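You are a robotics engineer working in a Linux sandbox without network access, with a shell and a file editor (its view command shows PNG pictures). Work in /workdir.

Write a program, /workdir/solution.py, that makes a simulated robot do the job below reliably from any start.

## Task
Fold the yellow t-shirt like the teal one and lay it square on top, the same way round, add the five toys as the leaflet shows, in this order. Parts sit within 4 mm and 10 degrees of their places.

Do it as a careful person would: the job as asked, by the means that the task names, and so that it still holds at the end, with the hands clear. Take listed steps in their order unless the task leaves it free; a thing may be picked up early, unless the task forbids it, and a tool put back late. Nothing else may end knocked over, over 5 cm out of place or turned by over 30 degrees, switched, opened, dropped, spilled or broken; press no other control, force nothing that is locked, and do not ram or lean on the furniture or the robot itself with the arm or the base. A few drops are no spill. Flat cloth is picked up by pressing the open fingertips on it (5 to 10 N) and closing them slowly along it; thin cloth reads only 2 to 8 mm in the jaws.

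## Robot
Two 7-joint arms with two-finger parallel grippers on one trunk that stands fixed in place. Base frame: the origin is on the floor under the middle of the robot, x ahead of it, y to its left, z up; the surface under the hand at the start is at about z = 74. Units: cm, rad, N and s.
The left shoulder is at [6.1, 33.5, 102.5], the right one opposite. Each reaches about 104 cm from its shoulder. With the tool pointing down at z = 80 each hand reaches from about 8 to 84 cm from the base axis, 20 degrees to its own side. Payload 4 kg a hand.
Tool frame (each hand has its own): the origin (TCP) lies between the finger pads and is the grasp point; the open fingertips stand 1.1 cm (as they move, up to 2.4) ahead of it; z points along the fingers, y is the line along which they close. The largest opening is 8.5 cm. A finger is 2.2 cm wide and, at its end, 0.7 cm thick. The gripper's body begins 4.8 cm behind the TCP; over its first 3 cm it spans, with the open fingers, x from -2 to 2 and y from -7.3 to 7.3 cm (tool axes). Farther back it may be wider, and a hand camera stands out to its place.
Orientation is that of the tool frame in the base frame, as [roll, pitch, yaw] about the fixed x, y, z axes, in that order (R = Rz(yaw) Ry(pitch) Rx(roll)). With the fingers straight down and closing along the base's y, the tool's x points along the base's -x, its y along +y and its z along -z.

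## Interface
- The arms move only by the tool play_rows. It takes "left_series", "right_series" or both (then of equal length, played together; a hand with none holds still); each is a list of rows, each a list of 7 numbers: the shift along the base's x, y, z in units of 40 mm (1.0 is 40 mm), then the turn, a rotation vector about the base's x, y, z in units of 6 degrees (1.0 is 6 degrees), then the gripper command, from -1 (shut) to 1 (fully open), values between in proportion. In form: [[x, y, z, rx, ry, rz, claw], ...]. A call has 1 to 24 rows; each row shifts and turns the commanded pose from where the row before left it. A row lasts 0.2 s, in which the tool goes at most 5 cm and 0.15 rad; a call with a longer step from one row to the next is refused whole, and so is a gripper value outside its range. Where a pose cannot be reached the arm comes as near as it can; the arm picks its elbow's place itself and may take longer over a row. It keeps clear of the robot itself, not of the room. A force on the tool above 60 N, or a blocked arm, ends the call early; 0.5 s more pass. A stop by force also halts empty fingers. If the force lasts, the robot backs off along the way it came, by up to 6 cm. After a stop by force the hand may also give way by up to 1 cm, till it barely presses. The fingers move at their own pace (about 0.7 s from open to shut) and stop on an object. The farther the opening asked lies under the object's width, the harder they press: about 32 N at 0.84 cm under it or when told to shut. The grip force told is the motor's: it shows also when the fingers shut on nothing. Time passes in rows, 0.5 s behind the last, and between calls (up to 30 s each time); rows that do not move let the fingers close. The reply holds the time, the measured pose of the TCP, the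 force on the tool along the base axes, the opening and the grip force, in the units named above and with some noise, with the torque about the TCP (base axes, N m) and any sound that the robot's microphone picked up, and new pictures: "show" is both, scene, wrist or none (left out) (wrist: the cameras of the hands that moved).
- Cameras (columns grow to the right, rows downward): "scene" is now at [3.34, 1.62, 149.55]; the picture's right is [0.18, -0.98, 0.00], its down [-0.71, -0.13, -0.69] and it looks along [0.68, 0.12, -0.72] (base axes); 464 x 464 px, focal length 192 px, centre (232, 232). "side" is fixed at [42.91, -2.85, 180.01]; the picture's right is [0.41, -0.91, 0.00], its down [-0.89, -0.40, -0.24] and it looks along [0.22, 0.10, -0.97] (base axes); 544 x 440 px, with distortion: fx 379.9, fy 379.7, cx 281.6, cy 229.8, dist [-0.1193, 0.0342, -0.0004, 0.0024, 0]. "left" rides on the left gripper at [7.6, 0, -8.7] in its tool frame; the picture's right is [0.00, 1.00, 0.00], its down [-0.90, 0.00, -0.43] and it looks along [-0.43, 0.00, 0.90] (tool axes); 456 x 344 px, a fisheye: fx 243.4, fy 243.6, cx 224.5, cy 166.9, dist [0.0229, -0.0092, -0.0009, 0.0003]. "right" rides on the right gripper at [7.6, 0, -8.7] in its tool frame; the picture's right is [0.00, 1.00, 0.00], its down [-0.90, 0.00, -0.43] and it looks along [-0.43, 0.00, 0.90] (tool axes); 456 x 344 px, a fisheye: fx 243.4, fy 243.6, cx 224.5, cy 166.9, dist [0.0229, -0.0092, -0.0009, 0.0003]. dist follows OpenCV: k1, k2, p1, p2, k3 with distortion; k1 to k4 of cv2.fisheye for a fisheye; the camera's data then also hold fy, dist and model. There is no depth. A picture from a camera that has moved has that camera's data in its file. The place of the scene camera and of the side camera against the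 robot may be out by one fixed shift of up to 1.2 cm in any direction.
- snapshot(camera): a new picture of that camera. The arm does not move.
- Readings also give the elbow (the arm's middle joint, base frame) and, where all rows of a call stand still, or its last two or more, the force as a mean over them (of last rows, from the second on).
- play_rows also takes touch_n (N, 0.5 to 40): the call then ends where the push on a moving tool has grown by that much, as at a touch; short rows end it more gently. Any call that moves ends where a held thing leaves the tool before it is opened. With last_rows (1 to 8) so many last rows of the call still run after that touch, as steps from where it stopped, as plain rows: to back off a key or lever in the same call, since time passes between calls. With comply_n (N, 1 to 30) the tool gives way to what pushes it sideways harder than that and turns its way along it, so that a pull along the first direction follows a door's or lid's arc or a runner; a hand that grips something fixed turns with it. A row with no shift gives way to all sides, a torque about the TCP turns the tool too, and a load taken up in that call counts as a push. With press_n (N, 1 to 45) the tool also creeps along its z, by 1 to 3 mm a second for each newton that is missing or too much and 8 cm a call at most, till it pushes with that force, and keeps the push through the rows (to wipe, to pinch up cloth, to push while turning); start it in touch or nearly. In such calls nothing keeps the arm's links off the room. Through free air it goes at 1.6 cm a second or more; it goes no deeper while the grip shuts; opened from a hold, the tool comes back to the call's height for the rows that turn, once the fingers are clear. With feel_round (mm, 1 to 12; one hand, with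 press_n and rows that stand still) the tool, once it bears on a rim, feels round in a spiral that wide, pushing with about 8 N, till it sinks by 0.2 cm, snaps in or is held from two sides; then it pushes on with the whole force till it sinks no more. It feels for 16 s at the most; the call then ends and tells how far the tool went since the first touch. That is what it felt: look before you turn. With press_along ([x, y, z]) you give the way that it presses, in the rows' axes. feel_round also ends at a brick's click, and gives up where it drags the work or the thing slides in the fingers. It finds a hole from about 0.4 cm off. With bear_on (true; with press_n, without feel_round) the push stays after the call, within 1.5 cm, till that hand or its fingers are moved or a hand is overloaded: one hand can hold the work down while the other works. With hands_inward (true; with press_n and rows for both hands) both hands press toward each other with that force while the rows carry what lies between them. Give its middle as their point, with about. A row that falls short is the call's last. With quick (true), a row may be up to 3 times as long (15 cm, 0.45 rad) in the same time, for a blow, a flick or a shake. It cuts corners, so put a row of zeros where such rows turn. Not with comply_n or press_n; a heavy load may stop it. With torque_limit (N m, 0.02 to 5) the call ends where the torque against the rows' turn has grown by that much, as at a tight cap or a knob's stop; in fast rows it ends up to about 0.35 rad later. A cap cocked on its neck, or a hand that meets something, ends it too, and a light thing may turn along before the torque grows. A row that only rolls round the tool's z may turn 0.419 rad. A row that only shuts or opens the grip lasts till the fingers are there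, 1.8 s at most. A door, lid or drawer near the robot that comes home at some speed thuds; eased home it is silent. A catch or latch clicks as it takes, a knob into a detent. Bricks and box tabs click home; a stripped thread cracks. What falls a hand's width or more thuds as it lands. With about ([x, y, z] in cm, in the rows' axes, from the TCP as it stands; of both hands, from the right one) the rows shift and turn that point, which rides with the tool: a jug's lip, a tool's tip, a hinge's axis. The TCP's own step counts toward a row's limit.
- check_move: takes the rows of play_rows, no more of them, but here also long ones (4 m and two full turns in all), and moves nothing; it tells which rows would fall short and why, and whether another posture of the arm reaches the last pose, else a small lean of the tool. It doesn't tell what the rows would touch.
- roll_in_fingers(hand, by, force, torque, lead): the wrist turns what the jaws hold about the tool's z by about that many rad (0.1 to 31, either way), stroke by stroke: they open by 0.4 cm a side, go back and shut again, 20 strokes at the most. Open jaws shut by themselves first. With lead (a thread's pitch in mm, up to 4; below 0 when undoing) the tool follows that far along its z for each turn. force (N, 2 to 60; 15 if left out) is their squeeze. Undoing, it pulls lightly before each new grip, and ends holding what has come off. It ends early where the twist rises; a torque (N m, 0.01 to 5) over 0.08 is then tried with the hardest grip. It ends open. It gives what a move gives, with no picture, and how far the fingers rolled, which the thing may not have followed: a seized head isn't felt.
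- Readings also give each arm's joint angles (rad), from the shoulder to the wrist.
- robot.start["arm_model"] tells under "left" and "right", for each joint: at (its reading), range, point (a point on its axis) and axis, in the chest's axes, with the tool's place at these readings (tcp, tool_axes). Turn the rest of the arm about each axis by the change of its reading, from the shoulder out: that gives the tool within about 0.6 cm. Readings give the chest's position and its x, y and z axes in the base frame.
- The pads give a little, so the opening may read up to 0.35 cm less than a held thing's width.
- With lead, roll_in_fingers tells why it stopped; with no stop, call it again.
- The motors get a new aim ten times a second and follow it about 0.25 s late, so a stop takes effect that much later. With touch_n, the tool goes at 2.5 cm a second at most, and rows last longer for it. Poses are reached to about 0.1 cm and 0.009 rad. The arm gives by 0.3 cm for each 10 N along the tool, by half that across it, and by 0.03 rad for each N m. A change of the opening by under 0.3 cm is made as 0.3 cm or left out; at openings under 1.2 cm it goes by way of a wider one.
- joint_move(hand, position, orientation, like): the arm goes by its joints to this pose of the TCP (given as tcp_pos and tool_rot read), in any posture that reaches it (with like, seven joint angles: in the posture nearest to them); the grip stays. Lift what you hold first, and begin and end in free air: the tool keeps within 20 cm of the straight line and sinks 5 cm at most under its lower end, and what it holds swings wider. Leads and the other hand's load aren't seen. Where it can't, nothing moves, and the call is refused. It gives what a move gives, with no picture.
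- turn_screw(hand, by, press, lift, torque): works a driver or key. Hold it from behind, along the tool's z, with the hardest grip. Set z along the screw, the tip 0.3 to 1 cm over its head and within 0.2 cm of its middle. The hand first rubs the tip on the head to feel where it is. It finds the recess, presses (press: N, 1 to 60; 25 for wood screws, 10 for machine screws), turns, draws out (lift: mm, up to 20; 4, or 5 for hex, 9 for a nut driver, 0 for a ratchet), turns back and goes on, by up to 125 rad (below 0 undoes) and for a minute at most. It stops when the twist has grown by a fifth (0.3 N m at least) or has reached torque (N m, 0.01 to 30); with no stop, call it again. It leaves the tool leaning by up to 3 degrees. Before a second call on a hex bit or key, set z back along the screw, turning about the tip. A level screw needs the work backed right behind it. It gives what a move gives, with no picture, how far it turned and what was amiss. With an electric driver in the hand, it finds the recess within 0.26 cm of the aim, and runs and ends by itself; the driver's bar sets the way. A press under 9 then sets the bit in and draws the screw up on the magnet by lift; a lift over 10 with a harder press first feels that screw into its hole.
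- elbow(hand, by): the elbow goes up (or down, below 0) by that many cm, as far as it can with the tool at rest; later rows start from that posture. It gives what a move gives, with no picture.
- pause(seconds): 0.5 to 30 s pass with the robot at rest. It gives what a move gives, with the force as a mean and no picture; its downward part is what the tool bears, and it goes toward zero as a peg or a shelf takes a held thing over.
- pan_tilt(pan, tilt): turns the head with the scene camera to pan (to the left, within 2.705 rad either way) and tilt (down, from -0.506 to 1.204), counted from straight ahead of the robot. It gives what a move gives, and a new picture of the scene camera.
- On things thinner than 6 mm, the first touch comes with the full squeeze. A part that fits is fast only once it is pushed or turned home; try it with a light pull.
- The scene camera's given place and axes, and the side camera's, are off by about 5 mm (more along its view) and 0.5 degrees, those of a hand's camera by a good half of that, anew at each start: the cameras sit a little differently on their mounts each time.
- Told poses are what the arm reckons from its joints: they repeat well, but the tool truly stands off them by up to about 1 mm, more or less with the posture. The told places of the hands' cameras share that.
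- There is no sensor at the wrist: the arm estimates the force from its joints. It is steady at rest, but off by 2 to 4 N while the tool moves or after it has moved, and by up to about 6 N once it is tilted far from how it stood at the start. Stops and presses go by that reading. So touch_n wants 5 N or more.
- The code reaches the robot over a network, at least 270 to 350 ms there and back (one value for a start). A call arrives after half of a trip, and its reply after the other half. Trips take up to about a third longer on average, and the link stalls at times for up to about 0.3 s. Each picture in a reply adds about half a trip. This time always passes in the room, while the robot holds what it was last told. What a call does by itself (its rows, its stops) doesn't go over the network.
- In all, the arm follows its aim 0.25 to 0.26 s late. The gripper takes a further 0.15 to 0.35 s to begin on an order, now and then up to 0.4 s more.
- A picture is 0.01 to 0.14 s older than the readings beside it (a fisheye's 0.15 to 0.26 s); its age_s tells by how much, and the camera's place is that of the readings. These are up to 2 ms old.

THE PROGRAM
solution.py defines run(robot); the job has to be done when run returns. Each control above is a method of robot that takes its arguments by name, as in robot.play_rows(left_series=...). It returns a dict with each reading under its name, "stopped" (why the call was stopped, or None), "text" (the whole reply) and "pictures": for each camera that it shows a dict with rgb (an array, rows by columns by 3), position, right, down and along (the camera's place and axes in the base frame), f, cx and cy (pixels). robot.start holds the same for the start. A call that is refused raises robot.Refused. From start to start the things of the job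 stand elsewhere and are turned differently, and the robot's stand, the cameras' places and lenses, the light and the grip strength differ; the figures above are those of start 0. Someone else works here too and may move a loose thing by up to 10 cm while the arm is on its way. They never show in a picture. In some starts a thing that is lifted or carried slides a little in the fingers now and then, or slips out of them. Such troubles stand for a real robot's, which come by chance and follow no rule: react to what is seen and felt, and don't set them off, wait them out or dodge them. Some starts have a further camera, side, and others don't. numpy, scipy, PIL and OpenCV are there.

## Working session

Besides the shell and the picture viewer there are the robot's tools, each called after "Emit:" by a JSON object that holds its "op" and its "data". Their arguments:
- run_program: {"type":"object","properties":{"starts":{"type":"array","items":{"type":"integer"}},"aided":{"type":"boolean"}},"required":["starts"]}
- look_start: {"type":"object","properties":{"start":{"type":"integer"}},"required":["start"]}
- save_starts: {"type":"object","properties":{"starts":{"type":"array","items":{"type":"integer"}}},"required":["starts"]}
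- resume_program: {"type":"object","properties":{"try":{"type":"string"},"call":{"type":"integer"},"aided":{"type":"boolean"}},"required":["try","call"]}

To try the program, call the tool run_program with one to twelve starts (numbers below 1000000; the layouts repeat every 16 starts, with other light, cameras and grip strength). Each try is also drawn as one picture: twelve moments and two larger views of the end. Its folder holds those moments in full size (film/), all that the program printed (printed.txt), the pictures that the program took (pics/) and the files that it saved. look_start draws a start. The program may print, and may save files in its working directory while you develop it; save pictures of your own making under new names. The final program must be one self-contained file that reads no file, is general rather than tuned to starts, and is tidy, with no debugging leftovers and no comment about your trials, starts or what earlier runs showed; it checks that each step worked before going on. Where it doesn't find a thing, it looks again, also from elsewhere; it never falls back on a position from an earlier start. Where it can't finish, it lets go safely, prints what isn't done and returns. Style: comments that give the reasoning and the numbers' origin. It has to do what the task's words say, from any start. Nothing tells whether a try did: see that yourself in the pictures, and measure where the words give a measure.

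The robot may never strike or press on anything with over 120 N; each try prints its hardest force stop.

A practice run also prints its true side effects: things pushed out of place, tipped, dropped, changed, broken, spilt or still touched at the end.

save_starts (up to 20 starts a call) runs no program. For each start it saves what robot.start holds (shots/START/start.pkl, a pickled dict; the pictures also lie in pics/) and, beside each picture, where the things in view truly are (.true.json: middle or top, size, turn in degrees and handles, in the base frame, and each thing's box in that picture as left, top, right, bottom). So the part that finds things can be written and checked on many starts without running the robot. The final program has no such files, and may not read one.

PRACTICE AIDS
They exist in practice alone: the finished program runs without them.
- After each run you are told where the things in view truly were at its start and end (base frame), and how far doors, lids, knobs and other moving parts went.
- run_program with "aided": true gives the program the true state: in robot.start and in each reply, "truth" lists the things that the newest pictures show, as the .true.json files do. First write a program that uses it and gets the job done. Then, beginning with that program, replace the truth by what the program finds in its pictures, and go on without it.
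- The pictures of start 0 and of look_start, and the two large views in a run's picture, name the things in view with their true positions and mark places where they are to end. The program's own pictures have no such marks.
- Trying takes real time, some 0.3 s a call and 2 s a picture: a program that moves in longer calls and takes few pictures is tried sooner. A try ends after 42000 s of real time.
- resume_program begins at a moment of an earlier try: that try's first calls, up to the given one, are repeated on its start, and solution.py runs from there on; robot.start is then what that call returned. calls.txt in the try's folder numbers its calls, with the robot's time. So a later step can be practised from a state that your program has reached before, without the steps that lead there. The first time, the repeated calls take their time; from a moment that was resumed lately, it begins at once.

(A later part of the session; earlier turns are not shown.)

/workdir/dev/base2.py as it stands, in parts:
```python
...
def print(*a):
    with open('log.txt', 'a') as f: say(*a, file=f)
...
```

```bash
cd /workdir; cat dev/src/c_fold.py
```

```text
# ---------------------------------------------------------------- folding

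# The shirt lies on its front but must end front up. Three lifts with both hands do that:
#   flip:  take it by its right side and lay it over to the left; it comes to lie front up on its own left flap;
#   tuck:  take it on the other fold line, let that flap hang and lay the shirt down on it;
#   drape: take the strip by its middle, so that it hangs folded, and lay it on the pile.

FOLD_LINE = 8.9         # from the shirt's middle; the fold comes out 0.7 inside the pinch
ONE_SHEET, TWO_SHEETS, FOUR_SHEETS = 0.12, 0.26, 0.55      # least readings of the jaws; one sheet reads 0.19
TRIES = 4
V = dict(heading=15, lean=48, gap=4.0, hgap=4.7, hin=3, T=42.5, du=1.8, su=32.3, fu=3.3, inset=(5.3, 4.7), lean3=42, gap3=5.5, press=10, x=46.5, fw=0.7, up=-0.7, wide=-0.5, mid=21.3, again=0, n=0, close=8, end=-9.0, fgap=4.5, troll=0, side=0.2, spread=0)  # DEV
Grip = namedtuple('Grip', 'goal gap least aside')       # aside: the shift to fresh cloth if it reads under least


def pinch(arms, grips, seen):
    """Pinches the cloth with a Grip per hand. False, with open hands above it, if it had moved or was not caught."""
    def above(h):
        return {hand: Goal(grip.goal.at + h * UP, grip.goal.turn, grip.gap) for hand, grip in grips.items()}

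    def pressed(gaps, rows):
        # Rows that only change the grip wait for the fingers; a trace of a shift keeps them to their 0.2 s.
        arms.attempt({**{hand: Goal(arms.at(hand) - 0.06 * UP, None, gap) for hand, gap in gaps.items()}, 'rows': rows},
                     {**{hand: Goal(arms.at(hand) - 0.04 * UP) for hand in gaps}, 'rows': 2},
                     press_n=V['press'], press_along=[0, 0, -1])

    def lift(hands):
        # The press has left the commanded pose under the true one, so this comes out short.
        arms.attempt({hand: Goal(arms.at(hand) + 2.5 * UP) for hand in hands}, step=0.7)

    # One hand after the other: where the right arm has to pass under the left one, the left must be there first.
    for hand in HANDS:
        arms.move({hand: above(10)[hand]})
    arms.move(above(4))
    if has_moved(seen, [arms.picture(hand, 'hover') for hand in HANDS]):
        arms.move(above(10))
        return False
    arms.move(above(0.5), step=2)
    wide = {hand: grip.gap for hand, grip in grips.items()}
    pressed(wide, 1)
    pressed(dict.fromkeys(HANDS, 0), V['close'])
    info(arms, 'shut')  # DEV
    # A pinch that missed a sheet would pull the sheets apart. Opening on the table spreads its ridge again.
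    thin = {hand: grip.gap for hand, grip in grips.items() if arms.opening(hand) < grip.least}
    V['n'] += 1  # DEV
    if V['n'] == V['again']: thin = {'right': grips['right'].gap}  # DEV
    if thin:
        pressed(thin, 5)
        lift(thin)
        arms.move(*({hand: Goal(above(h)[hand].at + grips[hand].aside, None, thin[hand] + 0.5) for hand in thin} for h in (2.5, 0.5)), step=2)
        pressed({hand: None for hand in thin}, 1)
        pressed(dict.fromkeys(thin, 0), V['close'])
        info(arms, 'shut')  # DEV
    caught = min(map(arms.opening, HANDS)) >= ONE_SHEET
    if not caught:
        pressed(wide, 5)
    lift(HANDS)
    if not caught:
        arms.move(above(10), step=2)
    return caught


def let_go(arms, way, gap=3.0):
    """Opens a little and draws the fingers off along the cloth, which spreads the pinched ridge again."""
    ends = {hand: arms.at(hand) for hand in HANDS}
    info(arms, 'laid')  # DEV
    arms.move({**{hand: Goal(gap=gap) for hand in HANDS}, 'rows': 2},
              {**{hand: Goal(ends[hand] + way) for hand in HANDS}, 'rows': 3},
              {hand: Goal(ends[hand] + way + 7 * UP) for hand in HANDS})


def survey(arms, bench, middle, tag):
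    """A picture from the left hand, 42 cm over a point of the bench, with the right hand out of its view."""
    arms.move({'right': Goal(bench(2, -16, 20), tool(70, 50))})
    arms.move({'left': arms.viewpoint('left', bench(*middle), 42)})
    picture = arms.picture('left', tag)
    truth('yellow t-shirt', tag)  # DEV
    return picture


def flip(arms, shirt, bench):
    for _ in range(TRIES):
        picture = survey(arms, bench, bench.local(shirt(21, 0))[:2], 'flat')
        shirt, fit = find_flat_shirt([picture], shirt)
        log('flat', shirt.origin, shirt.yaw, fit)  # DEV
        if fit < 0.6:
            continue
        # Sleeve and hem corner, each far enough inside for both open fingertips to land on cloth.
        sleeve, hem = shirt(33, -22.3), shirt(V['fu'], -15.3)
        grips = {'left': Grip(Goal(sleeve, tool(shirt.yaw, least_lean('left', sleeve, shirt.yaw, 20))), 4.0, ONE_SHEET, shirt.axes @ [-1.5, 0.5, 0]),
                 'right': Grip(Goal(hem, tool(shirt.yaw + 90, 50)), V['fgap'], TWO_SHEETS, shirt.axes @ [0.3, 0.8, 0])}
        if pinch(arms, grips, cloth_points(picture)):
            break
    else:
        raise Failed('the flat shirt could not be picked up')

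    sleeve, hem = arms.at('left'), arms.at('right')
    sleeve_u, hem_u = shirt.local(sleeve)[0] + V['su'] - 33, shirt.local(hem)[0]

    def both(v, h, sleeve_v, sleeve_h, lean, right):
        sleeve = bench(sleeve_u, sleeve_v, sleeve_h)
        return {'left': Goal(sleeve, tool(bench.yaw, least_lean('left', sleeve, bench.yaw, lean))),
                'right': Goal(bench(hem_u, v, h), tool(bench.yaw + right, 55))}

    w = V['fw']  # DEV
    arms.move({'left': Goal(sleeve + [0, -3, 8]), 'right': Goal(hem + [0, -2, 4])}, both(-9.8, 22 + w, -9.8, 29 + w, 40, 80), step=2.5)
    info(arms, 'apex'); log('force', arms.now['left_ft_force'], arms.now['right_ft_force'])  # DEV
    end = both(19.6 + w, 1.5, 26.1 + w, 5, 20, 75)
    # The left hand rolls over with the sleeve; kept upright, it would leave the sleeve's end curled.
    end['left'] = end['left']._replace(turn=turned('x', -40) @ tool(0, least_lean('left', end['left'].at + [0, 20, -8], 0, 25)))
    arms.move(both(0.6, 20 + w, 0.6, 27 + w, 40, 80), both(16.6 + w, 5, 17.6 + w, 11, 30, 75), end, step=2.5)
    let_go(arms, bench.axes @ [0, 2.5, 0.5])


def tuck_legs(line, length, heading):
    """The way of both hands from the pinch to the lay. line: origin at the collar hand's end, u along the fold."""
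    legs = []
    w, z = V['wide'], V['up']  # DEV
    COLLAR = [(-1.5, 9), (-6, 18 + z), (-17.6 - w, 19 + z), (-20 - w, 15 + z), (-12, 10.5), (-5, 5.5), (0, 1.5)]
    HEM = [(-2.5, 6), (-9, 13 + z), (-22.5 - w, 15.5 + z), (-22 - w, 13 + z), (-12.5, 9), (-6, 4.5), (0, 1.5)]
    HEM[-1] = (-(V['hgap'] - 4) / 2, 1.5)  # DEV
    for (v, h), (hem_v, hem_h) in zip(COLLAR, HEM):
        collar = line(0, v, h)
        span = np.sqrt(length ** 2 - (v - hem_v) ** 2 - (h - hem_h) ** 2)
        legs.append({'left': Goal(collar, tool(line.yaw, least_lean('left', collar, line.yaw, 20))),
                     'right': Goal(line(-span, hem_v, hem_h), tool(line.yaw + heading, V['lean']))})
    if V['troll']: g = legs[-1]['left']; legs[-1]['left'] = Goal(g.at + [0, 0.5, 0.7], turned('x', -V['troll']) @ tool(0, least_lean('left', g.at + [0, 15, -4], 0, 25)))  # DEV
    return legs


def tuck(arms, bench):
    for _ in range(TRIES):
        picture = survey(arms, bench, (19, 10), 'flip')
        shape = Outline(picture, bench, (-10, 52), (-10, 42), 0.7)
        neck_u, neck_v = shape.neck
        # The shirt may lie askew, so at the hem the fold line goes by the side seam, unless that is curled in.
        fold = neck_v + FOLD_LINE
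        hem_v = np.clip(shape.side(shape.left, 13, 21)(17) - (SHIRT[0, 1] - FOLD_LINE), fold - 0.5, fold + 3)
        hem_u = np.interp(hem_v, shape.v, shape.near)
        log('flipped', shape.front_up, shape.neck, hem_u, hem_v - fold, shape.side(shape.right, 3, 36)([2, 38]))  # DEV
        if not shape.front_up or not 35 < neck_u - hem_u < 47:
            raise Failed('the shirt did not come to lie front up')
        pinch_u = min(neck_u - 2.3, np.interp(fold, shape.v, shape.far) - 1.2)
        collar, hem = bench(pinch_u, fold), bench(hem_u + V['hin'], hem_v)
        # Pulled taut, the fold comes out straight. It is laid level with the first fold, or the strip would be skew.
        slack = np.clip(V['T'] - (neck_u - hem_u), 0, 5)
        first = shape.side(shape.right, 3, 36)
        ends = np.interp(first(2) + 2, shape.v, shape.near), np.interp(first(38) + 2, shape.v, shape.far)
        shift = np.clip(np.mean(ends) + V['T'] / 2 - V['du'] - (neck_u - 2.3), -2, 3)
        line = Frame(bench(pinch_u + shift, fold - 2.5), bench.yaw + np.degrees((fold - hem_v) / 38))
        log('shift', shift, line.yaw, neck_u - pinch_u)  # DEV
        for heading in range(V['heading'], 76, 10):
            places = {'left': Goal(collar, tool(bench.yaw, least_lean('left', collar, bench.yaw, 20))),
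                      'right': Goal(hem, tool(bench.yaw + heading, V['lean']))}
            legs = tuck_legs(line, np.linalg.norm(collar - hem) + slack, heading)
            if arms.can({hand: goal._replace(at=goal.at + 10 * UP) for hand, goal in places.items()}, places, *legs[1:4], legs[-1]):
                break
        log('heading', heading, 'slack', slack)  # DEV
        grips = {'left': Grip(places['left'], V['gap'], ONE_SHEET, bench.axes @ [-1.5, 0, 0]),
                 'right': Grip(places['right'], V['hgap'], TWO_SHEETS, bench.axes @ [2.5, 0, 0])}
        if pinch(arms, grips, cloth_points(picture)):
            break
    else:
        raise Failed('the half-folded shirt could not be picked up')
    legs = tuck_legs(line, np.linalg.norm(arms.at('left') - arms.at('right')) + slack, heading)
    arms.move(*legs[:3], step=2.5)
    log('force', arms.now['left_ft_force'], arms.now['right_ft_force'])  # DEV
    info(arms, 'apex2')  # DEV
    arms.move(*legs[3:], step=2)
    let_go(arms, bench.axes @ [0, 3, 0.5])


def look_at_pile(arms, pile):
    for shift in ((0, 0), (-4, 4), (4, -4)):
        arms.swing('right', arms.viewpoint('right', pile(*shift, PILE_TOP), 34, heading=20, lean=28))
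        arms.move({'right': Goal(gap=OPEN), 'rows': 2})
        found, fit = find_pile([arms.picture('right', 'pile')], pile)
        log('pile', found.origin, found.yaw, fit); truth('folded teal t-shirt')  # DEV
        if fit > 0.55:
            return found
    raise Failed('the teal shirt is not to be seen')


def drape(arms, bench, pile):
    for _ in range(TRIES):
        picture = survey(arms, bench, (19, 7), 'tuck')
        shape = Outline(picture, bench, (-10, 52), (-12, 36), 0.9)
        neck_u, neck_v = shape.neck
        left, right = (shape.side(edge, neck_u - 33, neck_u - 5) for edge in (shape.left, shape.right))
        middle = (left + right) / 2
        strip = Frame(bench(neck_u - V['mid'], middle(neck_u - V['mid'])), bench.yaw + np.degrees(np.arctan(middle[1])))
        half = (left - right)(neck_u - V['mid']) / 2
        v_left, v_right = half - V['inset'][0], V['inset'][1] - half
        log('strip', shape.front_up, shape.neck, 'off', neck_v - middle(neck_u), 'yaw', strip.yaw, 'width', np.interp(neck_u - np.array([39, 33, 27, 22, 16, 10, 4]), shape.u, shape.left - shape.right))  # DEV
        pile = look_at_pile(arms, pile)
        grips = {}
        for hand, v, inward in (('left', v_left, -90), ('right', v_right, 90)):
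            turn = tool(strip.yaw + inward, least_lean(hand, strip(0, v), strip.yaw + inward, V['lean3']))
            grips[hand] = Grip(Goal(strip(0, v), turn), V['gap3'], FOUR_SHEETS, strip.axes @ [0, -1.0 * np.sign(inward), 0])
        if pinch(arms, grips, cloth_points(picture)):
            break
    else:
        raise Failed('the folded strip could not be picked up by all its layers')
    v_left, v_right = (strip.local(arms.at(hand))[1] + sign * V['spread'] / 2 for hand, sign in zip(HANDS, (1, -1)))
    place = Frame(pile(0, V['side']), pile.yaw)

    def both(frame, u, h, pitch):
        turn = frame.axes @ turned('y', -pitch)
        return {'left': Goal(frame(u, v_left, h), turn @ tool(-90, V['lean3'])), 'right': Goal(frame(u, v_right, h), turn @ tool(90, V['lean3']))}

    arms.move(both(strip, 0, 28, 45), step=2.5)
    info(arms, 'hang'); log('force', arms.now['left_ft_force'], arms.now['right_ft_force'])  # DEV
    arms.move(both(place, 12, 28, 45), step=2.5)
    arms.picture('scene', 'over')  # DEV
    # Pitched fingers lay the fold down level, but near the robot the elbow cannot bend enough for that.
    for pitch in range(40, -20, -5):
        if all(wrist_distance(hand, goal.at, goal.turn) > WRIST_NEAREST for hand, goal in both(place, -13, 7, pitch).items()):
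            break
    legs = both(place, 11, 24, 45), both(place, -2.8, 9, pitch), both(place, V['end'], 4.6, pitch)
    log('pitch', pitch)  # DEV
    arms.move(*legs, step=2)
    let_go(arms, pile.axes @ [-3.5, 0, 2.4], gap=3.5)
    return pile


def check_packet(arms, pile):
    """Measures the folded shirt against the teal one and returns in what it is not neat. Leaves the left hand parked."""
    arms.move({'left': Goal(pile(-5, 36, 25), tool(-45, 30), OPEN), 'right': arms.viewpoint('right', pile(0, 0, 5), 30, lean=28)})
    shape = Outline(arms.picture('right', 'end'), pile, (-20, 20), (-18, 18), PACKET_EDGE)
    truth('yellow t-shirt', 'end')  # DEV
    sides = shape.far, shape.left, -shape.near, -shape.right
    beyond = np.array([side.max() for side in sides]) - np.tile(PILE_SIZE / 2, 2)
    measures = {'an edge is off by': (np.abs(beyond).max(), 2.5),
                'its size is off by': (np.abs(beyond[:2] + beyond[2:]).max(), 2.5),
                'its collar is off the middle by': (abs(shape.neck[1]), 2.5),
                'a part sticks out by': (max(side.max() - np.percentile(side, 70) for side in sides), 1.5)}
    log('packet', shape.front_up, beyond, {k: round(float(v[0]), 2) for k, v in measures.items()})  # DEV
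    if not shape.front_up or beyond.max() > 4:        # that far out it would lie on the block or the tray's wall
        raise Failed('it came down in disorder')
    return [f'{what} {value:.1f} cm' for what, (value, limit) in measures.items() if value > limit]


def locate(arms):
    """Where the shirt and the pile roughly are; brings both arms into the postures that they work in."""
    pictures = [Picture(arms.robot.start['pictures'][camera]) for camera in ('scene', *HANDS)]
    # Both wrists start near the end of their last joint's range, turned the other way round.
    arms.swing('left', Goal(np.array([60, 32, 103.0]), tool(0, 25)))
    arms.swing('right', Goal(np.array([48, -12, 102.0]), tool(20, 30)))
    for left, right in (((70, 38), (58, -8)), ((55, 50), (55, -28)), ((80, 25), (62, 5)), (None, None)):
        (shirt, shirt_fit), (pile, pile_fit) = find_flat_shirt(pictures), find_pile(pictures)
        log('locate', shirt.origin, shirt.yaw, shirt_fit, pile.origin, pile.yaw, pile_fit)  # DEV
        if shirt_fit > 0.7 and pile_fit > 0.45:
            return shirt, pile
        if left is None:
            raise Failed('the two shirts are not to be seen')
        arms.move({hand: arms.viewpoint(hand, np.array([*at, TABLE]), 45) for hand, at in zip(HANDS, (left, right))})
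        pictures = [arms.picture(camera, 'search') for camera in ('scene', *HANDS)]


def fold(arms):
    shirt, pile = locate(arms)
    pile = look_at_pile(arms, pile)
    bench = Frame((max(pile.origin[0] - 17, V['x']), pile.origin[1] + 21.5))
    log('bench', bench.origin)  # DEV
    flip(arms, shirt, bench)
    tuck(arms, bench)
    return drape(arms, bench, pile)
```

```bash
cd /workdir; cat dev/src/d_seetoys.py
```

```text
# ---------------------------------------------------------------- seeing the toys and their holes

Pose = namedtuple('Pose', 'foot axis')      # the middle of a toy's foot, and the direction from there to its top
CAP = 1.4
CIRCLE = np.array([[np.cos(a), np.sin(a), 0] for a in np.radians(np.arange(0, 360, 10))])


class Toy(namedtuple('Toy', 'name width top_width height body cap hole')):
    """A round toy: its sizes, the colours of its body and its cap, and where along the block its hole is."""

    def middle(self, pose):
        return pose.foot + pose.axis * self.height / 2

    def rings(self, pose, heights):
        """Circles round the toy at these heights over its foot."""
        radii = np.interp(heights, [0, self.height], [self.width, self.top_width]) / 2
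        circle = CIRCLE @ upright_to(pose.axis).T
        return np.array([pose.foot + h * pose.axis + r * circle for h, r in zip(heights, radii)])

    def distance(self, pose, points):
        """From its surface; under 0 inside it."""
        along = (points - self.middle(pose)) @ pose.axis
        across = np.linalg.norm(points - self.middle(pose) - along[..., None] * pose.axis, axis=-1)
        return np.maximum(across - self.width / 2, np.abs(along) - self.height / 2)


# In the leaflet's order. Its view from above has them in a row along the block, and each hole fits only its toy.
TOYS = [Toy('bubble bottle', 3.2, 3.2, 9.2, 'blue', 'white', -11.2),
        Toy('kaleidoscope', 2.9, 2.9, 10.5, 'purple', 'yellow', -5.6),
        Toy('dough tub', 4.0, 4.0, 6.6, 'yellow', 'red', 0.0),
        Toy('chalk', 2.5, 2.2, 9.0, 'green', 'green', 5.6),
        Toy('bead tube', 3.5, 3.5, 7.8, 'orange', 'white', 11.2)]
# The block's frame has its origin under the middle hole.
BLOCK = mirrored([(-14.1, 2.9), (14.1, 2.9)])
BLOCK_TOP, HOLE_FLOOR, HOLE_PLAY = 2.9, 0.4, 0.1
BLOCK_FROM_PILE = (0.1, -15.4)
SHIRTS_TOP = 6.4


def upright_to(axis):
    """An orientation whose z is the axis and whose y is level."""
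    return turned('z', np.degrees(np.arctan2(axis[1], axis[0]))) @ turned('y', np.degrees(np.arccos(np.clip(axis[2], -1, 1))))


def maximise(score, steps):
    """The best sum of multiples of the steps, by a simplex search from zero."""
    simplex = np.vstack([np.zeros(len(steps)), np.eye(len(steps))]) - 0.25
    result = optimize.minimize(lambda x: -score(x @ steps), simplex[0], method='Nelder-Mead',
                               options={'initial_simplex': simplex, 'xatol': 0.03, 'fatol': np.inf})
    return result.x @ steps


def find_block(picture, near):
    """The block's frame by its white top, good to a few mm."""
    plan = Plan(near, (-27, 27), (-15, 15), BLOCK_TOP, 0.25)
    return plan.fit(plan.evidence([picture], ['white'], ['pink', 'table']), BLOCK, range(-15, 16, 3))[0]


def fit_holes(picture, block, toys, free):
    """The block's frame by the rims of these toys' holes, and their contrast (0.4 to 0.8 where they fit).

    free tells how many of u, v, yaw and height are fitted.
    """
    grey = picture.rgb.mean(axis=2)
    top = np.median(sample(grey, picture.project([block(toy.hole, 0, BLOCK_TOP) + CIRCLE * 2.5 for toy in toys])))
    # Squared, the step from the white top to a hole's grey wall outweighs that from the wall to its dark floor.
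    white = np.float32(np.minimum(grey / (top + 0.01), 1.2)) ** 2

    def placed(change):
        frame = Frame(block(*change[:2]), block.yaw + change[2])
        frame.origin[2] += change[3]
        return frame

    def contrast(change, image):
        rims = picture.project([placed(change)(toy.hole, 0, BLOCK_TOP) + CIRCLE * (toy.width / 2 + HOLE_PLAY) for toy in toys])
        outward = unit(rims - rims.mean(axis=1, keepdims=True))
        return np.mean(sample(image, rims + outward) - sample(image, rims - outward))

    change = np.zeros(4)
    for blur in (4, 2, 0.5):
        image = cv2.GaussianBlur(white, (0, 0), blur)
        change += maximise(lambda more: contrast(change + more, image), np.diag([0.2, 0.2, 1.0, 0.4])[:free])
    return placed(change), contrast(change, white)


def camera_error(pictures, blocks):
    """A hand camera's error of place turns with the hand and the block does not: views from three sides part the two."""
    unknowns = np.vstack([np.hstack([picture.axes, np.eye(3)[:, :2]]) for picture in pictures])
    seen = np.concatenate([block.origin - TABLE * UP for block in blocks])
    return np.linalg.lstsq(unknowns, seen, rcond=None)[0][:3]


class Sighting:
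    """What some pictures say about the pose of one toy, by the colours inside and around its outline."""

    def __init__(self, toy, pictures):
        self.toy, self.views = toy, []
        for picture in pictures:
            body, cap = picture.colour(toy.body), picture.colour(toy.cap)
            # Black is print, or a finger that hides what is behind it: it counts neither way.
            lit = np.max([np.clip((picture.hsv[..., 2] - 0.2) / 0.08, 0, 1), body, cap], axis=0)
            self.views.append((picture, body, cap, lit))

    def tally(self, pose):
        """For the body, the cap and a margin round both: the pixels of the toy's colour there, and all that count."""
        rings = self.toy.rings(pose, [0, self.toy.height - CAP, self.toy.height])
        total = np.zeros((3, 2))
        for picture, body, cap, lit in self.views:
            pixels = picture.project(rings)
            low = np.clip(np.int32(pixels.min(axis=(0, 1))) - 5, 0, None)
            high = np.clip(np.int32(pixels.max(axis=(0, 1))) + 6, 0, lit.shape[::-1])
            if (high > low).all():
                window = np.s_[low[1]:high[1], low[0]:high[0]]
                lower, upper = (hull_mask(part - low, lit[window].shape) for part in (pixels[:2], pixels[1:]))
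                whole = np.maximum(lower, upper)
                # Whichever of the two is on the camera's side hides the other.
                top = upper if (picture.position - rings[1, 0]) @ pose.axis > 0 else whole - lower
                parts = (whole - top, body), (top, cap), (cv2.dilate(whole, np.ones((9, 9))) - whole, body)
                total += [[np.vdot(part, colour[window]), np.vdot(part, lit[window])] for part, colour in parts]
        return total.T

    def cover(self, pose):
        """Pixels of the right colour inside the outline, less those of a wrong one."""
        right, counted = self.tally(pose)
        return np.sum(2 * right[:2] - counted[:2])

    def likeness(self, pose):
        """From 0.45 (a white cap in shade) to 0.9 where the toy is; near 0 where only its body's or only its cap's colour shows."""
        right, counted = self.tally(pose)
        body, cap, margin = right / (counted + 30)
        return np.sqrt(body * cap) - margin

    def fit(self, pose, shifts, turns=()):
        """The best pose near this one, free to shift along and to turn about the given axes."""
        def nudged(change):
            axis = Rotation.from_rotvec(change[3:]).apply(pose.axis)
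            return Pose(self.toy.middle(pose) + change[:3] - axis * self.toy.height / 2, axis)

        steps = [[*(0.7 * shift), 0, 0, 0] for shift in shifts] + [[0, 0, 0, *(0.15 * turn)] for turn in turns]
        return nudged(maximise(lambda change: self.cover(nudged(change)), np.array(steps)))

    def fit_freely(self, pose):
        """The best pose near this one. What stands or lies on the table is then fitted as such, which is more exact."""
        pose = self.fit(pose, np.eye(3), upright_to(pose.axis).T[:2])
        middle = self.toy.middle(pose)
        if pose.axis[2] > 0.96 and pose.foot[2] < TABLE + 1.5:
            return self.fit(Pose(np.append(middle[:2], TABLE), UP), np.eye(3)[:2])
        if abs(pose.axis[2]) < 0.2 and middle[2] < TABLE + self.toy.width / 2 + 1:
            axis = unit(pose.axis * [1, 1, 0])
            foot = np.append(middle[:2], TABLE + self.toy.width / 2) - axis * self.toy.height / 2
            return self.fit(Pose(foot, axis), np.eye(3)[:2], [UP])
        return pose

    def search(self, block):
        """Tries the toy standing and lying, on table, block and shirts, at each small patch of one of its colours."""
        def possible(pose):
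            lowest = self.toy.rings(pose, [0, self.toy.height])[..., 2].min() - TABLE
            # Farther off lie things of the next table that have the same colours.
            return -1 < lowest < 8 and np.abs(block.local(pose.foot)).max() < 40

        guesses = []
        for picture, body, cap, _ in self.views:
            for colour, along in ((body, (self.toy.height - CAP) / 2), (cap, self.toy.height - CAP / 2)):
                _, _, stats, centres = cv2.connectedComponentsWithStats(np.uint8(colour > 0.5))
                sizes = stats[:, cv2.CC_STAT_AREA]
                for pixel, level in product(centres[(sizes > 40) & (sizes < 3000)], TABLE + np.array([0, BLOCK_TOP, SHIRTS_TOP])):
                    guesses.append(Pose(picture.meet(pixel, level + along) - along * UP, UP))
                    lying = picture.meet(pixel, level + self.toy.width / 2)
                    guesses += [Pose(lying - along * axis, axis) for axis in CIRCLE[::3]]
        poses = map(self.fit_freely, sorted(filter(possible, guesses), key=self.likeness)[-6:])
        return max((pose for pose in poses if possible(pose) and self.likeness(pose) > 0.35), key=self.likeness, default=None)


def is_seated(toy, block, pictures):
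    """Do body and cap both show where the part of a seated toy over the block must be?"""
    stub = toy._replace(height=toy.height + HOLE_FLOOR - BLOCK_TOP)
    right, counted = Sighting(stub, pictures).tally(Pose(block(toy.hole, 0, BLOCK_TOP), UP))
    body, cap, _ = right / (counted + 30)
    if cap > 0.45 or body > 0.1: log('  seated', toy.name, right / (counted + 30))  # DEV
    return body > 0.15 and cap > 0.5        # print and glare take up to two thirds of the little that shows of the body


def hull_mask(pixels, shape):
    hull = cv2.convexHull(np.int32(pixels.reshape(-1, 2) * 16))
    return np.float32(cv2.fillConvexPoly(np.zeros(shape, np.uint8), hull, 255, cv2.LINE_AA, shift=4)) / 255
```

```bash
cd /workdir; cat dev/src/e_toys.py; cat dev/src/f_run.py dev/src/z_dev.py
```

```text
# ---------------------------------------------------------------- the toys

LEAN = 15           # lets the hand camera see the toy between the fingers
ABOVE = 15.0        # with the TCP this high, the fingertips pass 2 over the tallest toy
# A toy that falls far tips over and may roll off the table. So its foot is carried just over the table up to a
# place beside the tray, and only from there on 1.2 over the tray's wall.
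LOW, HIGH = 1.0, TRAY_HEIGHT + 1.2
BESIDE_TRAY = list(product(range(-14, 17, 3), (-7, -12, -18)))
# Boxes in the block's frame: table, tray, shirts, and the strip behind the tray where the leaflet stands.
FIXTURES = np.array([[(-99, -99, -9), (99, 99, 0)], [(-14.6, -3.6, 0), (14.6, 28, TRAY_HEIGHT)],
                     [(-12, 5, 0), (12, 26, SHIRTS_TOP)], [(22, -19, 0), (50, 35, 27)]])
Leg = namedtuple('Leg', 'cost start end')


def hand_points(gap):
    """Corners of the fingers, their links, the gripper's body and the camera, in the tool frame."""
    side = gap / 2
    profile = [(1.1, side + 0.7, 2.2), (1.1, side + 1.4, -1), (1.4, side + 2.8, -3), (2, 7, -5), (2, 3.5, -5), (2, 0, -5),
               (2, 7, -8), (4.5, 3, -12), (4.5, 0, -12), (4.5, 3, -20), (4.5, 0, -20)]
    signs = np.array(list(product((-1, 1), repeat=3)))
    return np.vstack([(np.array(profile)[:, None] * signs[1::2]).reshape(-1, 3), CAMERA + 2 * signs])


def at_height(goal, z):
    return goal._replace(at=np.append(goal.at[:2], z))


def over(goal, height=ABOVE):
    return at_height(goal, max(goal.at[2], TABLE + height))


class Packer:
    """Seats the toys with the right hand. A held toy's pose is given in the tool frame."""

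    def __init__(self, arms, pile):
        self.arms = arms
        arms.point = TCP
        self.camera = CAMERA
        self.block = Frame(pile(*BLOCK_FROM_PILE), pile.yaw)
        self.poses, self.loose = {}, list(TOYS)

    # ---- moving

    def here(self):
        return Goal(self.arms.at('right'), self.arms.turn('right'))

    def go(self, *goals, step=2.5):
        return self.arms.attempt(*({'right': goal} for goal in goals), step=step)

    def can(self, *goals):
        return self.arms.can(*({'right': goal} for goal in goals))

    def travel(self, goal):
        """Straight up out of the toys, then across to the goal or to a place over it."""
        if not self.go(over(self.here()), over(goal), step=3.5):
            log('  travel by joints', [l for l in self.arms.now['text'].split('\n') if 'row' in l])  # DEV
            # A joint is at its end. On a way by the joints the tool may sink by 5 cm.
            self.go(over(self.here(), ABOVE + 7))
            self.arms.swing('right', over(goal, ABOVE + 7))
            self.arms.move({'right': over(goal)})

    def lower(self, z):
        """Goes down to this height or till it touches, and tells how far it stayed over it."""
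        self.arms.attempt({'right': at_height(self.here(), z)}, step=0.5, touch_n=6)
        return self.here().at[2] - z

    def set_gap(self, gap):
        self.arms.attempt({'right': Goal(gap=gap)}, {'right': Goal(), 'rows': 2})

    # ---- looking

    def picture(self, tag):
        """The camera's told place strays by up to 3 mm against the tool, so it is reckoned from the tool at rest."""
        self.arms.now = self.arms.robot.pause(seconds=0.5)
        picture = self.arms.picture('right', tag)
        picture.position = self.here().at + self.here().turn @ self.camera
        return picture

    def look(self, target, distance, heading, lean):
        self.travel(self.arms.viewpoint('right', target, distance, self.block.yaw + heading, lean))
        return self.picture('look')

    def look_round(self):
        """Two pictures of the toys from opposite sides, and one from straight over the block."""
        return [self.look(self.block(0, -15, 3), 30, 65, 35), self.look(self.block(0, -4, 3), 30, -80, 35),
                self.look(self.block(-2, 0, 3), 26, 0, 25)]

    def calibrate(self):
        """The camera sits some mm off its place on the hand, more than a hole allows; the empty holes show how much."""
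        for _ in range(TRIES):
            pictures = self.look_round()
            self.block = find_block(pictures[-1], self.block)
            blocks, contrasts = zip(*(fit_holes(picture, find_block(picture, self.block), TOYS, 4) for picture in pictures))
            error = camera_error(pictures, blocks)
            places = np.array([block.origin - picture.axes @ error for block, picture in zip(blocks, pictures)])
            log('calibrate', error, np.array(contrasts), places.ravel(), [round(b.yaw, 2) for b in blocks]); truth('gift tray')  # DEV
            if min(contrasts) > 0.25 and np.ptp(places, axis=0).max() < 0.4:
                self.camera = self.camera - self.here().turn.T @ pictures[-1].axes @ error
                self.block = Frame(places[-1], blocks[-1].yaw)
                return
        raise Failed('the holes in the block are not to be seen')

    def survey(self):
        """Looks where the block and all the toys are now."""
        pictures = self.look_round()
        # The next toy's hole is left out, since it may have been filled. Under three holes do not tell the turn well.
        for start in (self.block, find_block(pictures[-1], self.block)):
            block, contrast = fit_holes(pictures[-1], start, self.loose[1:] or self.loose, 3 if len(self.loose) > 3 else 2)
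            log('block', block.origin, block.yaw, float(contrast))  # DEV
            if contrast > 0.35:
                self.block = block
                break
        self.loose = [toy for toy in TOYS if not is_seated(toy, self.block, pictures)]
        self.poses = {toy: Sighting(toy, pictures).search(self.block) if toy in self.loose
                      else Pose(self.block(toy.hole, 0, HOLE_FLOOR), UP) for toy in TOYS}
        # A toy that fell may have rolled off to the side, behind the tray or towards the robot.
        for u, v in ((-10, -28), (10, -28), (8, -8), (0, 15), (-12, -12)):
            if not self.loose or self.poses[self.loose[0]] is not None:
                break
            pictures = pictures[-1:] + [self.look(self.block(u, v), 40, 0, 25)]
            self.poses[self.loose[0]] = Sighting(self.loose[0], pictures).search(self.block)
        for toy in self.loose: p = self.poses[toy]; log('  pose', toy.name, *(() if p is None else (toy.middle(p), p.axis, Sighting(toy, pictures).likeness(p)))); truth(toy.name.replace('chalk', 'sidewalk chalk'))  # DEV

    def look_closely(self, toy):
        """The toy's exact pose, or None if it is no longer there."""
        pose = self.poses[toy]
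        if pose.axis[2] == 1:
            self.travel(self.grasp(toy))
            sighting = Sighting(toy, [self.picture('hover')])
            pose = sighting.fit(pose, np.eye(3)[:2])
        else:
            sighting = Sighting(toy, [self.look(toy.middle(pose) + [1, side, 0], 24, 0, 25) for side in (-6, 6)])
            pose = sighting.fit_freely(pose)
        log('  close', toy.name, toy.middle(pose), pose.axis, sighting.likeness(pose)); truth(toy.name.replace('chalk', 'sidewalk chalk'))  # DEV
        return pose if sighting.likeness(pose) > 0.3 else None

    def edges(self, toy, held):
        """The edges that the hand camera sees on the held toy, as a unit vector. Light and shade hardly change them."""
        picture, hand = self.picture('held'), self.here()
        outline = picture.project(hand.at + toy.rings(held, [0, toy.height]) @ hand.turn.T)
        slopes = np.gradient(cv2.GaussianBlur(np.log(picture.rgb + 0.05), (0, 0), 1.5), axis=(0, 1))
        return unit((np.array(slopes) * hull_mask(outline, picture.rgb.shape[:2])[..., None]).ravel())

    # ---- planning

    def crowding(self, toy, goal, carried=()):
        """The sum over all other things of how far, squared, the hand and what it carries come nearer to them than 1 cm."""
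        points = goal.at + np.vstack([hand_points(goal.gap or toy.width), *carried]) @ goal.turn.T
        local = self.block.local(points)[:, None]
        gaps = list(np.maximum(FIXTURES[:, 0] - local, local - FIXTURES[:, 1]).max(axis=2).min(axis=0))
        gaps += [other.distance(pose, points).min() for other, pose in self.poses.items() if other != toy and pose is not None]
        return np.sum(np.clip(1 - np.array(gaps), 0, 3) ** 2)

    def grasp(self, toy):
        """The roomiest grasp in reach: from above the toy's top if it stands, else from its side."""
        pose = self.poses[toy]
        if pose.axis[2] > 0.7:
            # Near the top, so that a toy that slips down to the table comes clear of the fingers and is not dragged
            # against the light tray. The fingertips, 2.5 lower, must also end over the tray's wall.
            at = pose.foot + max(toy.height - 1.5, 5.9) * pose.axis
            tilt = Rotation.align_vectors([pose.axis], [UP])[0].as_matrix()
            options = [(Goal(at, tilt @ tool(heading, LEAN), toy.width + 2.2), abs(heading) / 600) for heading in range(-120, 121, 15)]
        else:
            # Leaning towards the toy's foot, the hand still comes from above once the toy is upright.
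            options = []
            for along, roll, (heading, lean) in product((toy.height - 1.5, 5), (0, -20, 20), ((0, 65), (0, 78), (180, -50), (180, -65))):
                turn = upright_to(pose.axis) @ turned('z', roll) @ tool(heading, lean)
                at = pose.foot + along * pose.axis - turn[:, 2] * (2.9 - toy.width / 2)     # fingertips 0.5 over the table
                options.append((Goal(at, turn, toy.width + 2.6), (abs(roll) + abs(lean) - along) / 100))
        for goal, _ in sorted(options, key=lambda option: self.crowding(toy, option[0]) + option[1]):
            if self.can(over(goal), goal):
                return goal
        raise Failed(f'the {toy.name} is out of reach')

    def upright_at(self, held, foot, heading=0):
        """The goal at which the held toy stands upright with its foot there."""
        turn = tool(self.block.yaw + heading, np.degrees(np.arctan2(held.axis[0], -held.axis[2])))
        return Goal(foot - turn @ held.foot, turn)

    def lowest_leg(self, toy, carried, start, end):
        """The level leg between the places over two goals that costs least in crowding, height and length."""
        spin = Rotation.from_matrix(end.turn @ start.turn.T).as_rotvec()
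        length = np.linalg.norm(end.at - start.at)
        parts = np.linspace(0, 1, 3 + int(length / 2.5 + 3 * np.linalg.norm(spin)))
        turns = Rotation.from_rotvec(np.outer(parts, spin)).as_matrix() @ start.turn
        legs = []
        for rise in (0, 4, 7, 11):
            a, b = (at_height(goal, max(start.at[2], end.at[2]) + rise) for goal in (start, end))
            worst = max(self.crowding(toy, Goal(a.at + (b.at - a.at) * f, turn), carried) for f, turn in zip(parts, turns))
            legs.append(Leg(worst + 0.03 * rise + 0.002 * length, a, b))
            if worst < 0.1:
                break
        return min(legs, key=lambda leg: leg.cost)

    # ---- handling

    def holds(self, toy):
        # Empty jaws go on to the opening asked, 0.5 under the toy's width; the pads give by 0.2 at most here.
        return toy.width - 0.35 < self.arms.opening('right') < toy.width + 0.3

    def pick(self, toy):
        """Grips the toy and returns its pose in the hand, or None."""
        self.poses[toy] = pose = self.look_closely(toy)
        if pose is None:
            return None
        grasp = self.grasp(toy)
        self.travel(grasp)
        log('  grasp', grasp.at, np.degrees(Rotation.from_matrix(grasp.turn).as_euler('xyz')), float(self.crowding(toy, grasp)))  # DEV
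        if self.lower(grasp.at[2]) > 0.6:
            return None
        self.set_gap(toy.width - 0.5)       # about 20 N; the toys are thin plastic, card and chalk
        info(self.arms, '  grip')  # DEV
        hand = self.here()
        held = Pose((pose.foot - hand.at) @ hand.turn * [1, 0, 1], unit(pose.axis @ hand.turn * [1, 0, 1]))   # the pads centre it
        return held if self.holds(toy) else None

    def insert(self, toy, held):
        """Carries the toy to its hole and lowers it in; if that does not work, it stands it beside the tray."""
        edges, opening = self.edges(toy, held), self.arms.opening('right')

        def unmoved():
            """A toy at rest in the fingers keeps the opening, and its edges match by 0.75 or more; 2 mm halve that."""
            log('  match', float(self.edges(toy, held) @ edges), self.arms.opening('right') - opening); truth(toy.name.replace('chalk', 'sidewalk chalk'))  # DEV
            return abs(self.arms.opening('right') - opening) < 0.1 and self.edges(toy, held) @ edges > 0.5

        carried = toy.rings(held, [0, 3, 6])[:, ::3]
        start = self.here()._replace(at=self.here().at + LOW * UP)
        hole = self.upright_at(held, self.block(toy.hole, 0, HIGH))
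        if sabotage(self, toy, held, hole): return  # DEV
        ways = []
        for spot in [self.block.local(self.poses[toy].foot)[:2], *BESIDE_TRAY]:
            beside = self.upright_at(held, self.block(*spot, LOW))
            first, last = self.lowest_leg(toy, carried, start, beside), self.lowest_leg(toy, carried, beside, hole)
            # A short last leg also keeps the toy from passing over other holes, into which it might slip.
            ways.append((first.cost + 3 * (last.cost + self.crowding(toy, beside, carried)), first, beside, last))
        cost, first, beside, last = min(ways, key=lambda way: way[0])
        log('  way', float(cost), first.start.at, first.end.at, last.start.at, last.end.at)  # DEV
        if self.go(first.start, first.end, last.start) and unmoved() and self.go(last.end):
            self.picture('above'); truth(toy.name.replace('chalk', 'sidewalk chalk'))  # DEV
            if self.seat(toy, at_height(hole, hole.at[2] - HIGH + HOLE_FLOOR), unmoved):
                return
            # It may have slid down to the fingertips, and must clear the wall even then.
            self.go(*(over(goal, hole.at[2] + 3 - TABLE) for goal in (last.end, last.start)))
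        if self.holds(toy):
            self.lower(beside.at[2] - LOW - 0.5)
            info(self.arms, '  set down')  # DEV

    def seat(self, toy, goal, unmoved):
        """Lowers the toy into its hole. True once it is in, or has left the fingers."""
        # A hole takes the toy from 0.3 off. Rubbing it round the rim would tilt it and drag the tray, so it is
        # lifted and tried again a little aside.
        for aside in (np.zeros(3), *0.35 * CIRCLE[[9, 27, 3, 21, 15, 33]]):
            if aside.any():
                z = self.here().at[2] + 0.8
                self.go(at_height(self.here(), z), at_height(goal._replace(at=goal.at + aside), z), step=0.5)
            short = self.lower(goal.at[2] - 0.2)
            info(self.arms, f'  in {short:.2f}')  # DEV
            if short < 1.4 or not self.holds(toy):      # the rim is 2.5 over the hole's floor
                return True
            if not unmoved():
                break
        return False

    def stand(self, toy, held):
        """Turns a toy that had fallen over upright and stands it on a free spot beside the tray."""
        carried = toy.rings(held, [0, 3, 6])[:, ::3]
        start = self.here()._replace(at=self.here().at + 4 * UP)

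        def cost(end):
            spin = Rotation.from_matrix(end.turn @ start.turn.T).magnitude()
            return self.crowding(toy, end._replace(gap=toy.width + 2.2), carried) + 0.005 * np.linalg.norm(end.at - start.at) + 0.05 * spin

        ends = [self.upright_at(held, self.block(u, v, LOW), heading)
                for (u, v), heading in product(BESIDE_TRAY, range(-180, 180, 30)) if u > -10 and v < -10]
        ends = [end for end in ends if WRIST_NEAREST + 3 < wrist_distance('right', end.at, end.turn, TCP) < WRIST_REACH - 3]
        for end in sorted(ends, key=cost)[:40]:
            leg = self.lowest_leg(toy, carried, start, end)
            if self.can(leg.start, leg.end, end, over(end)):
                log('  stand', float(cost(end)), float(leg.cost), leg.start.at, leg.end.at, end.at, np.degrees(Rotation.from_matrix(end.turn).as_euler('xyz')))  # DEV
                # With the hand on its side the force reading drifts, so only the last cm goes by touch.
                if self.go(leg.start, leg.end, end):
                    self.lower(end.at[2] - LOW - 1)
                info(self.arms, '  stood')  # DEV
                return
        raise Failed(f'there is no room to stand the {toy.name} up')

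    def run(self):
        """Each round looks afresh, so it makes no difference whether a toy was moved, slipped or fell."""
        self.calibrate()
        for _ in range(4 * len(TOYS)):
            self.survey()
            if not self.loose:
                return
            toy = self.loose[0]
            if self.poses[toy] is None:
                raise Failed(f'the {toy.name} is not to be found')
            held = self.pick(toy)
            if held is not None:
                (self.insert if self.poses[toy].axis[2] == 1 else self.stand)(toy, held)
            self.set_gap(max(self.arms.gap['right'], toy.width + 1.4))
        raise Failed(f'the {toy.name} would not go into its hole')


# ---------------------------------------------------------------- the job

def retire(arms):
    """Sets down by touch whatever the hands still hold, opens them and lifts them clear."""
    holding = [hand for hand in HANDS if arms.opening(hand) > arms.gap[hand] + 0.1]
    if holding:
        arms.attempt({hand: at_height(Goal(arms.at(hand)), TABLE + 2) for hand in holding}, step=0.5, touch_n=6)
    arms.attempt({**{hand: Goal(gap=min(arms.opening(hand) + 2, OPEN)) for hand in HANDS}, 'rows': 4},
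                 {hand: over(Goal(arms.at(hand)), ABOVE + 5) for hand in HANDS}, step=2)


def run(robot):
    arms = Arms(robot)
    undone = 'the yellow shirt is not folded onto the teal one, and no toy is in'
    try:
        pile = fold(arms)
        flaws = check_packet(arms, pile)
        if flaws:
            print('The yellow shirt is on the teal one, but not neatly:', '; '.join(flaws))
        undone = 'not all the toys are in'
        Packer(arms, pile).run()
        print('The yellow shirt lies folded on the teal one, and the five toys are in their holes.')
        info(arms, 'DONE')  # DEV
    except (Failed, robot.Refused) as reason:
        print(f'Not done: {undone} ({reason}).')
        info(arms, 'failed'); arms.picture('scene', 'failed')  # DEV
        retire(arms)
import pickle, time  # DEV
_T0 = time.time(); _N = [0]; TRUTH = {}  # DEV
def log(*a):  # DEV
    with open('log.txt', 'a') as f: print(*[np.round(x, 2) if isinstance(x, (float, np.ndarray, np.floating)) else x for x in a], file=f)  # DEV
def keep(reply, camera, tag):  # DEV
    _N[0] += 1; TRUTH.update({t['name']: t for t in reply.get('truth') or []})  # DEV
    pickle.dump({'pic': reply['pictures'][camera], 'truth': reply.get('truth'), 'reply': {k: ({a: b for a, b in v.items() if a not in ('pictures', 'truth')} if k == 'now' else v) for k, v in reply.items() if k != 'pictures'}}, open(f's{_N[0]:03d}_{tag}_{camera}.pkl', 'wb'))  # DEV
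def info(arms, tag):  # DEV
    L = arms.now; log(tag, f"t={L['t']} real={time.time() - _T0:.0f}", *[x for h in HANDS for x in (h[0], np.round(arms.at(h), 1), L[h + '_opening'], L[h + '_grip_force'])])  # DEV
def truth(name, tag=''):  # DEV
    if name in TRUTH: log('   TRUTH', tag, name, {k: v for k, v in TRUTH[name].items() if k not in ('name', 'box', 'corners', 'size')})  # DEV
def joints(L, series):  # DEV
    with open('joints.txt', 'a') as f: print(L['t'], len(list(series.values())[0]), *[x for h in HANDS if h + '_series' in series for x in (h[0], np.round(L[h + '_tcp_pos'], 1).tolist(), np.round(L[h + '_joint angles'], 2).tolist(), np.round(L[h + '_elbow']).tolist(), L[h + '_ft_force'])], L['stopped'] or '', file=f)  # DEV
def sabotage(*a): return False  # DEV
```

View /workdir/start0/pics/000_scene.png

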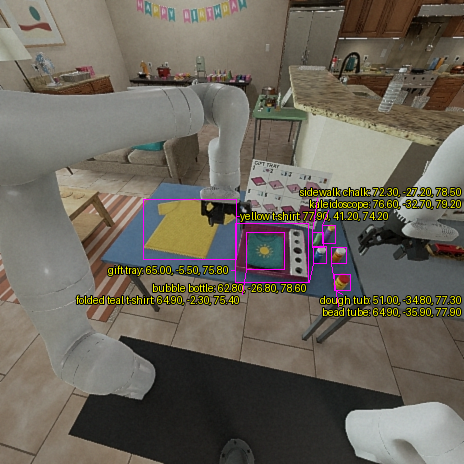

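```bash
cd /workdir; cp dev/src/c_fold.py dev/old_c_fold_018.py; cat dev/mock.py; cat dev/x_var.py dev/x_fold.py; ls runs; ls runs/018* | head; python3 -c "import pyflakes; print('pyflakes')"; python3 -c "import pylint; print('pylint')"
```

```text
import sys,pickle,glob,os,numpy as np,inspect
from scipy.spatial.transform import Rotation as R
sys.path.insert(0,'/workdir'); os.makedirs('/tmp/mock',exist_ok=True); os.chdir('/tmp/mock'); os.system('rm -f log.txt')
import solution
class M:
    class Refused(Exception): pass
    def __init__(s):
        s.start=pickle.load(open('/workdir/shots/9/start.pkl','rb')); s.st={k:v for k,v in s.start.items() if k!='pictures'}
        s.start['truth']=pickle.load(open('/workdir/runs/006_start9/s01_tray_right.pkl','rb'))['truth']
    def joint_move(s,hand,position,orientation,like=None): s.st[hand+'_tcp_pos']=position; s.st[hand+'_tool_rot']=orientation; return dict(s.st)
    def check_move(s,**k):
        assert all(len(v)<=24 for v in k.values()),[len(v) for v in k.values()]
        return {'text':'every row is in reach'}
    def play_rows(s,show=None,**k):
        for h in ('left','right'):
            for r in k.get(h+'_series',[]):
                r=np.array(r); assert np.linalg.norm(r[:3])*4<=5 and np.radians(np.linalg.norm(r[3:6])*6)<=0.15,r
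                s.st[h+'_tcp_pos']=list(s.st[h+'_tcp_pos']+r[:3]*4); s.st[h+'_tool_rot']=list((R.from_rotvec(np.radians(r[3:6]*6))*R.from_euler('xyz',s.st[h+'_tool_rot'])).as_euler('xyz')); s.st[h+'_opening']=max(0.6,(r[6]+1)*4.26)
        s.st['t']+=0.8+0.2*len(k.get('left_series',k.get('right_series')))
        return dict(s.st)
    def pause(s,seconds): return dict(s.st)
    def snapshot(s,camera):
        tag=inspect.stack()[1].frame.f_locals.get('tag')
        f={'flip':'005_start9/s03_flip_left','tuck':'005_start9/s07_tuck_left','pile':'006_start9/s01_tray_right','end':'005_start9/s12_end_right'}.get(tag)
        p=pickle.load(open(f'/workdir/runs/{f}.pkl','rb'))['pic'] if f else dict(s.start['pictures'][camera])
        if tag=='hover': p['rgb']=p['rgb']*0
        return {'pictures':{camera:p}}
solution.run(M()); print(open('log.txt').read())
VARIANTS = {0: dict(spread=0.6), 1: dict(spread=0.6), 2: dict(spread=0.6), 3: dict(spread=1.2), 5: dict(spread=1.8), 7: dict(spread=1.2),
            8: dict(spread=0.8, inset=(4.6, 4.2)), 11: dict(spread=1.2), 12: dict(spread=1.8), 13: dict(spread=1.2), 14: dict(spread=1.2, inset=(4.6, 4.2)), 15: dict(spread=1.2)}
IDS = {(77.9, 41.2): 0, (68.3, 42.2): 1, (70.1, 43.5): 2, (67.3, 39.9): 3, (65.6, 42.5): 4, (72.8, 36.1): 5, (72.9, 40.0): 6, (67.6, 33.2): 7, (66.7, 29.1): 8, (73.8, 36.0): 9, (65.6, 34.9): 10, (75.4, 28.4): 11, (56.4, 43.8): 12, (59.9, 46.6): 13, (58.8, 33.3): 14, (64.4, 29.7): 15}
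def layout(robot):
    TRUTH.update({t['name']: t for t in robot.start['truth']})
    c = np.array(TRUTH['yellow t-shirt']['centre'][:2]); return IDS[min(IDS, key=lambda k: np.linalg.norm(c - k))]
def run(robot):
    arms = Arms(robot); k = layout(robot); V.update(VARIANTS.get(k, {})); log(k, V)
    try:
        pile = fold(arms)
        print(check_packet(arms, pile))
        g = arms.viewpoint('right', pile(0, 0, 5), 30, lean=28)
        arms.move({'right': g._replace(at=g.at + [-6, 0, 0]), 'left': arms.viewpoint('left', pile(0, 5, 4), 30, heading=-75, lean=78)}); arms.picture('left', 'endC')
    except Failed as e:
        print('FAILED', e); info(arms, 'failed'); arms.picture('scene', 'failed'); retire(arms)
002_start0
003_start12
004_start0
004_start11
004_start13
004_start6
005_start0
005_start11
005_start12
005_start2
005_start5
005_start7
005_start8
005_start9
006_start0
006_start1
006_start13
006_start20
006_start26
006_start3
006_start8
006_start9
007_start0
007_start11
007_start13
007_start9
008_start0
008_start1
008_start11
008_start12
008_start13
008_start14
008_start2
008_start4
008_start5
008_start7
008_start8
008_start9
009_start0
009_start1
009_start11
009_start12
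009_start13
009_start14
009_start4
009_start5
010_start0
010_start1
010_start11
010_start12
010_start13
010_start14
010_start15
010_start4
010_start5
010_start7
010_start8
010_start9
011_start0
011_start1
011_start10
011_start11
011_start12
011_start14
011_start2
011_start3
011_start5
011_start6
011_start7
011_start8
012_start0
012_start1
012_start11
012_start12
012_start13
012_start14
012_start2
012_start3
012_start4
012_start5
012_start8
012_start9
013_start0
013_start1
013_start10
013_start13
013_start14
013_start15
013_start2
013_start3
013_start4
013_start6
013_start7
013_start9
014_start0
014_start1
014_start11
014_start12
014_start13
014_start14
014_start15
014_start3
014_start5
014_start6
014_start7
014_start8
015_start0
015_start1
015_start10
015_start12
015_start13
015_start14
015_start15
015_start3
015_start4
015_start5
015_start6
015_start9
016_start0
016_start1
016_start10
016_start12
016_start14
016_start15
016_start3
016_start4
016_start5
016_start6
016_start8
016_start9
017_start112
017_start113
017_start114
017_start115
017_start117
017_start119
017_start120
017_start123
017_start124
017_start125
017_start126
017_start127
018_start112
018_start113
018_start114
018_start115
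018_start117
018_start119
018_start120
018_start123
018_start124
018_start125
018_start126
018_start127
runs/018_start112:
calls.txt
film
film.png
joints.txt
log.txt
pics
printed.txt
s001_pile_right.pkl
s002_flat_left.pklTraceback (most recent call last):
  File "<string>", line 1, in <module>
    import pyflakes; print('pyflakes')
    ^^^^^^^^^^^^^^^
ModuleNotFoundError: No module named 'pyflakes'
Traceback (most recent call last):
  File "<string>", line 1, in <module>
    import pylint; print('pylint')
    ^^^^^^^^^^^^^
ModuleNotFoundError: No module named 'pylint'
```

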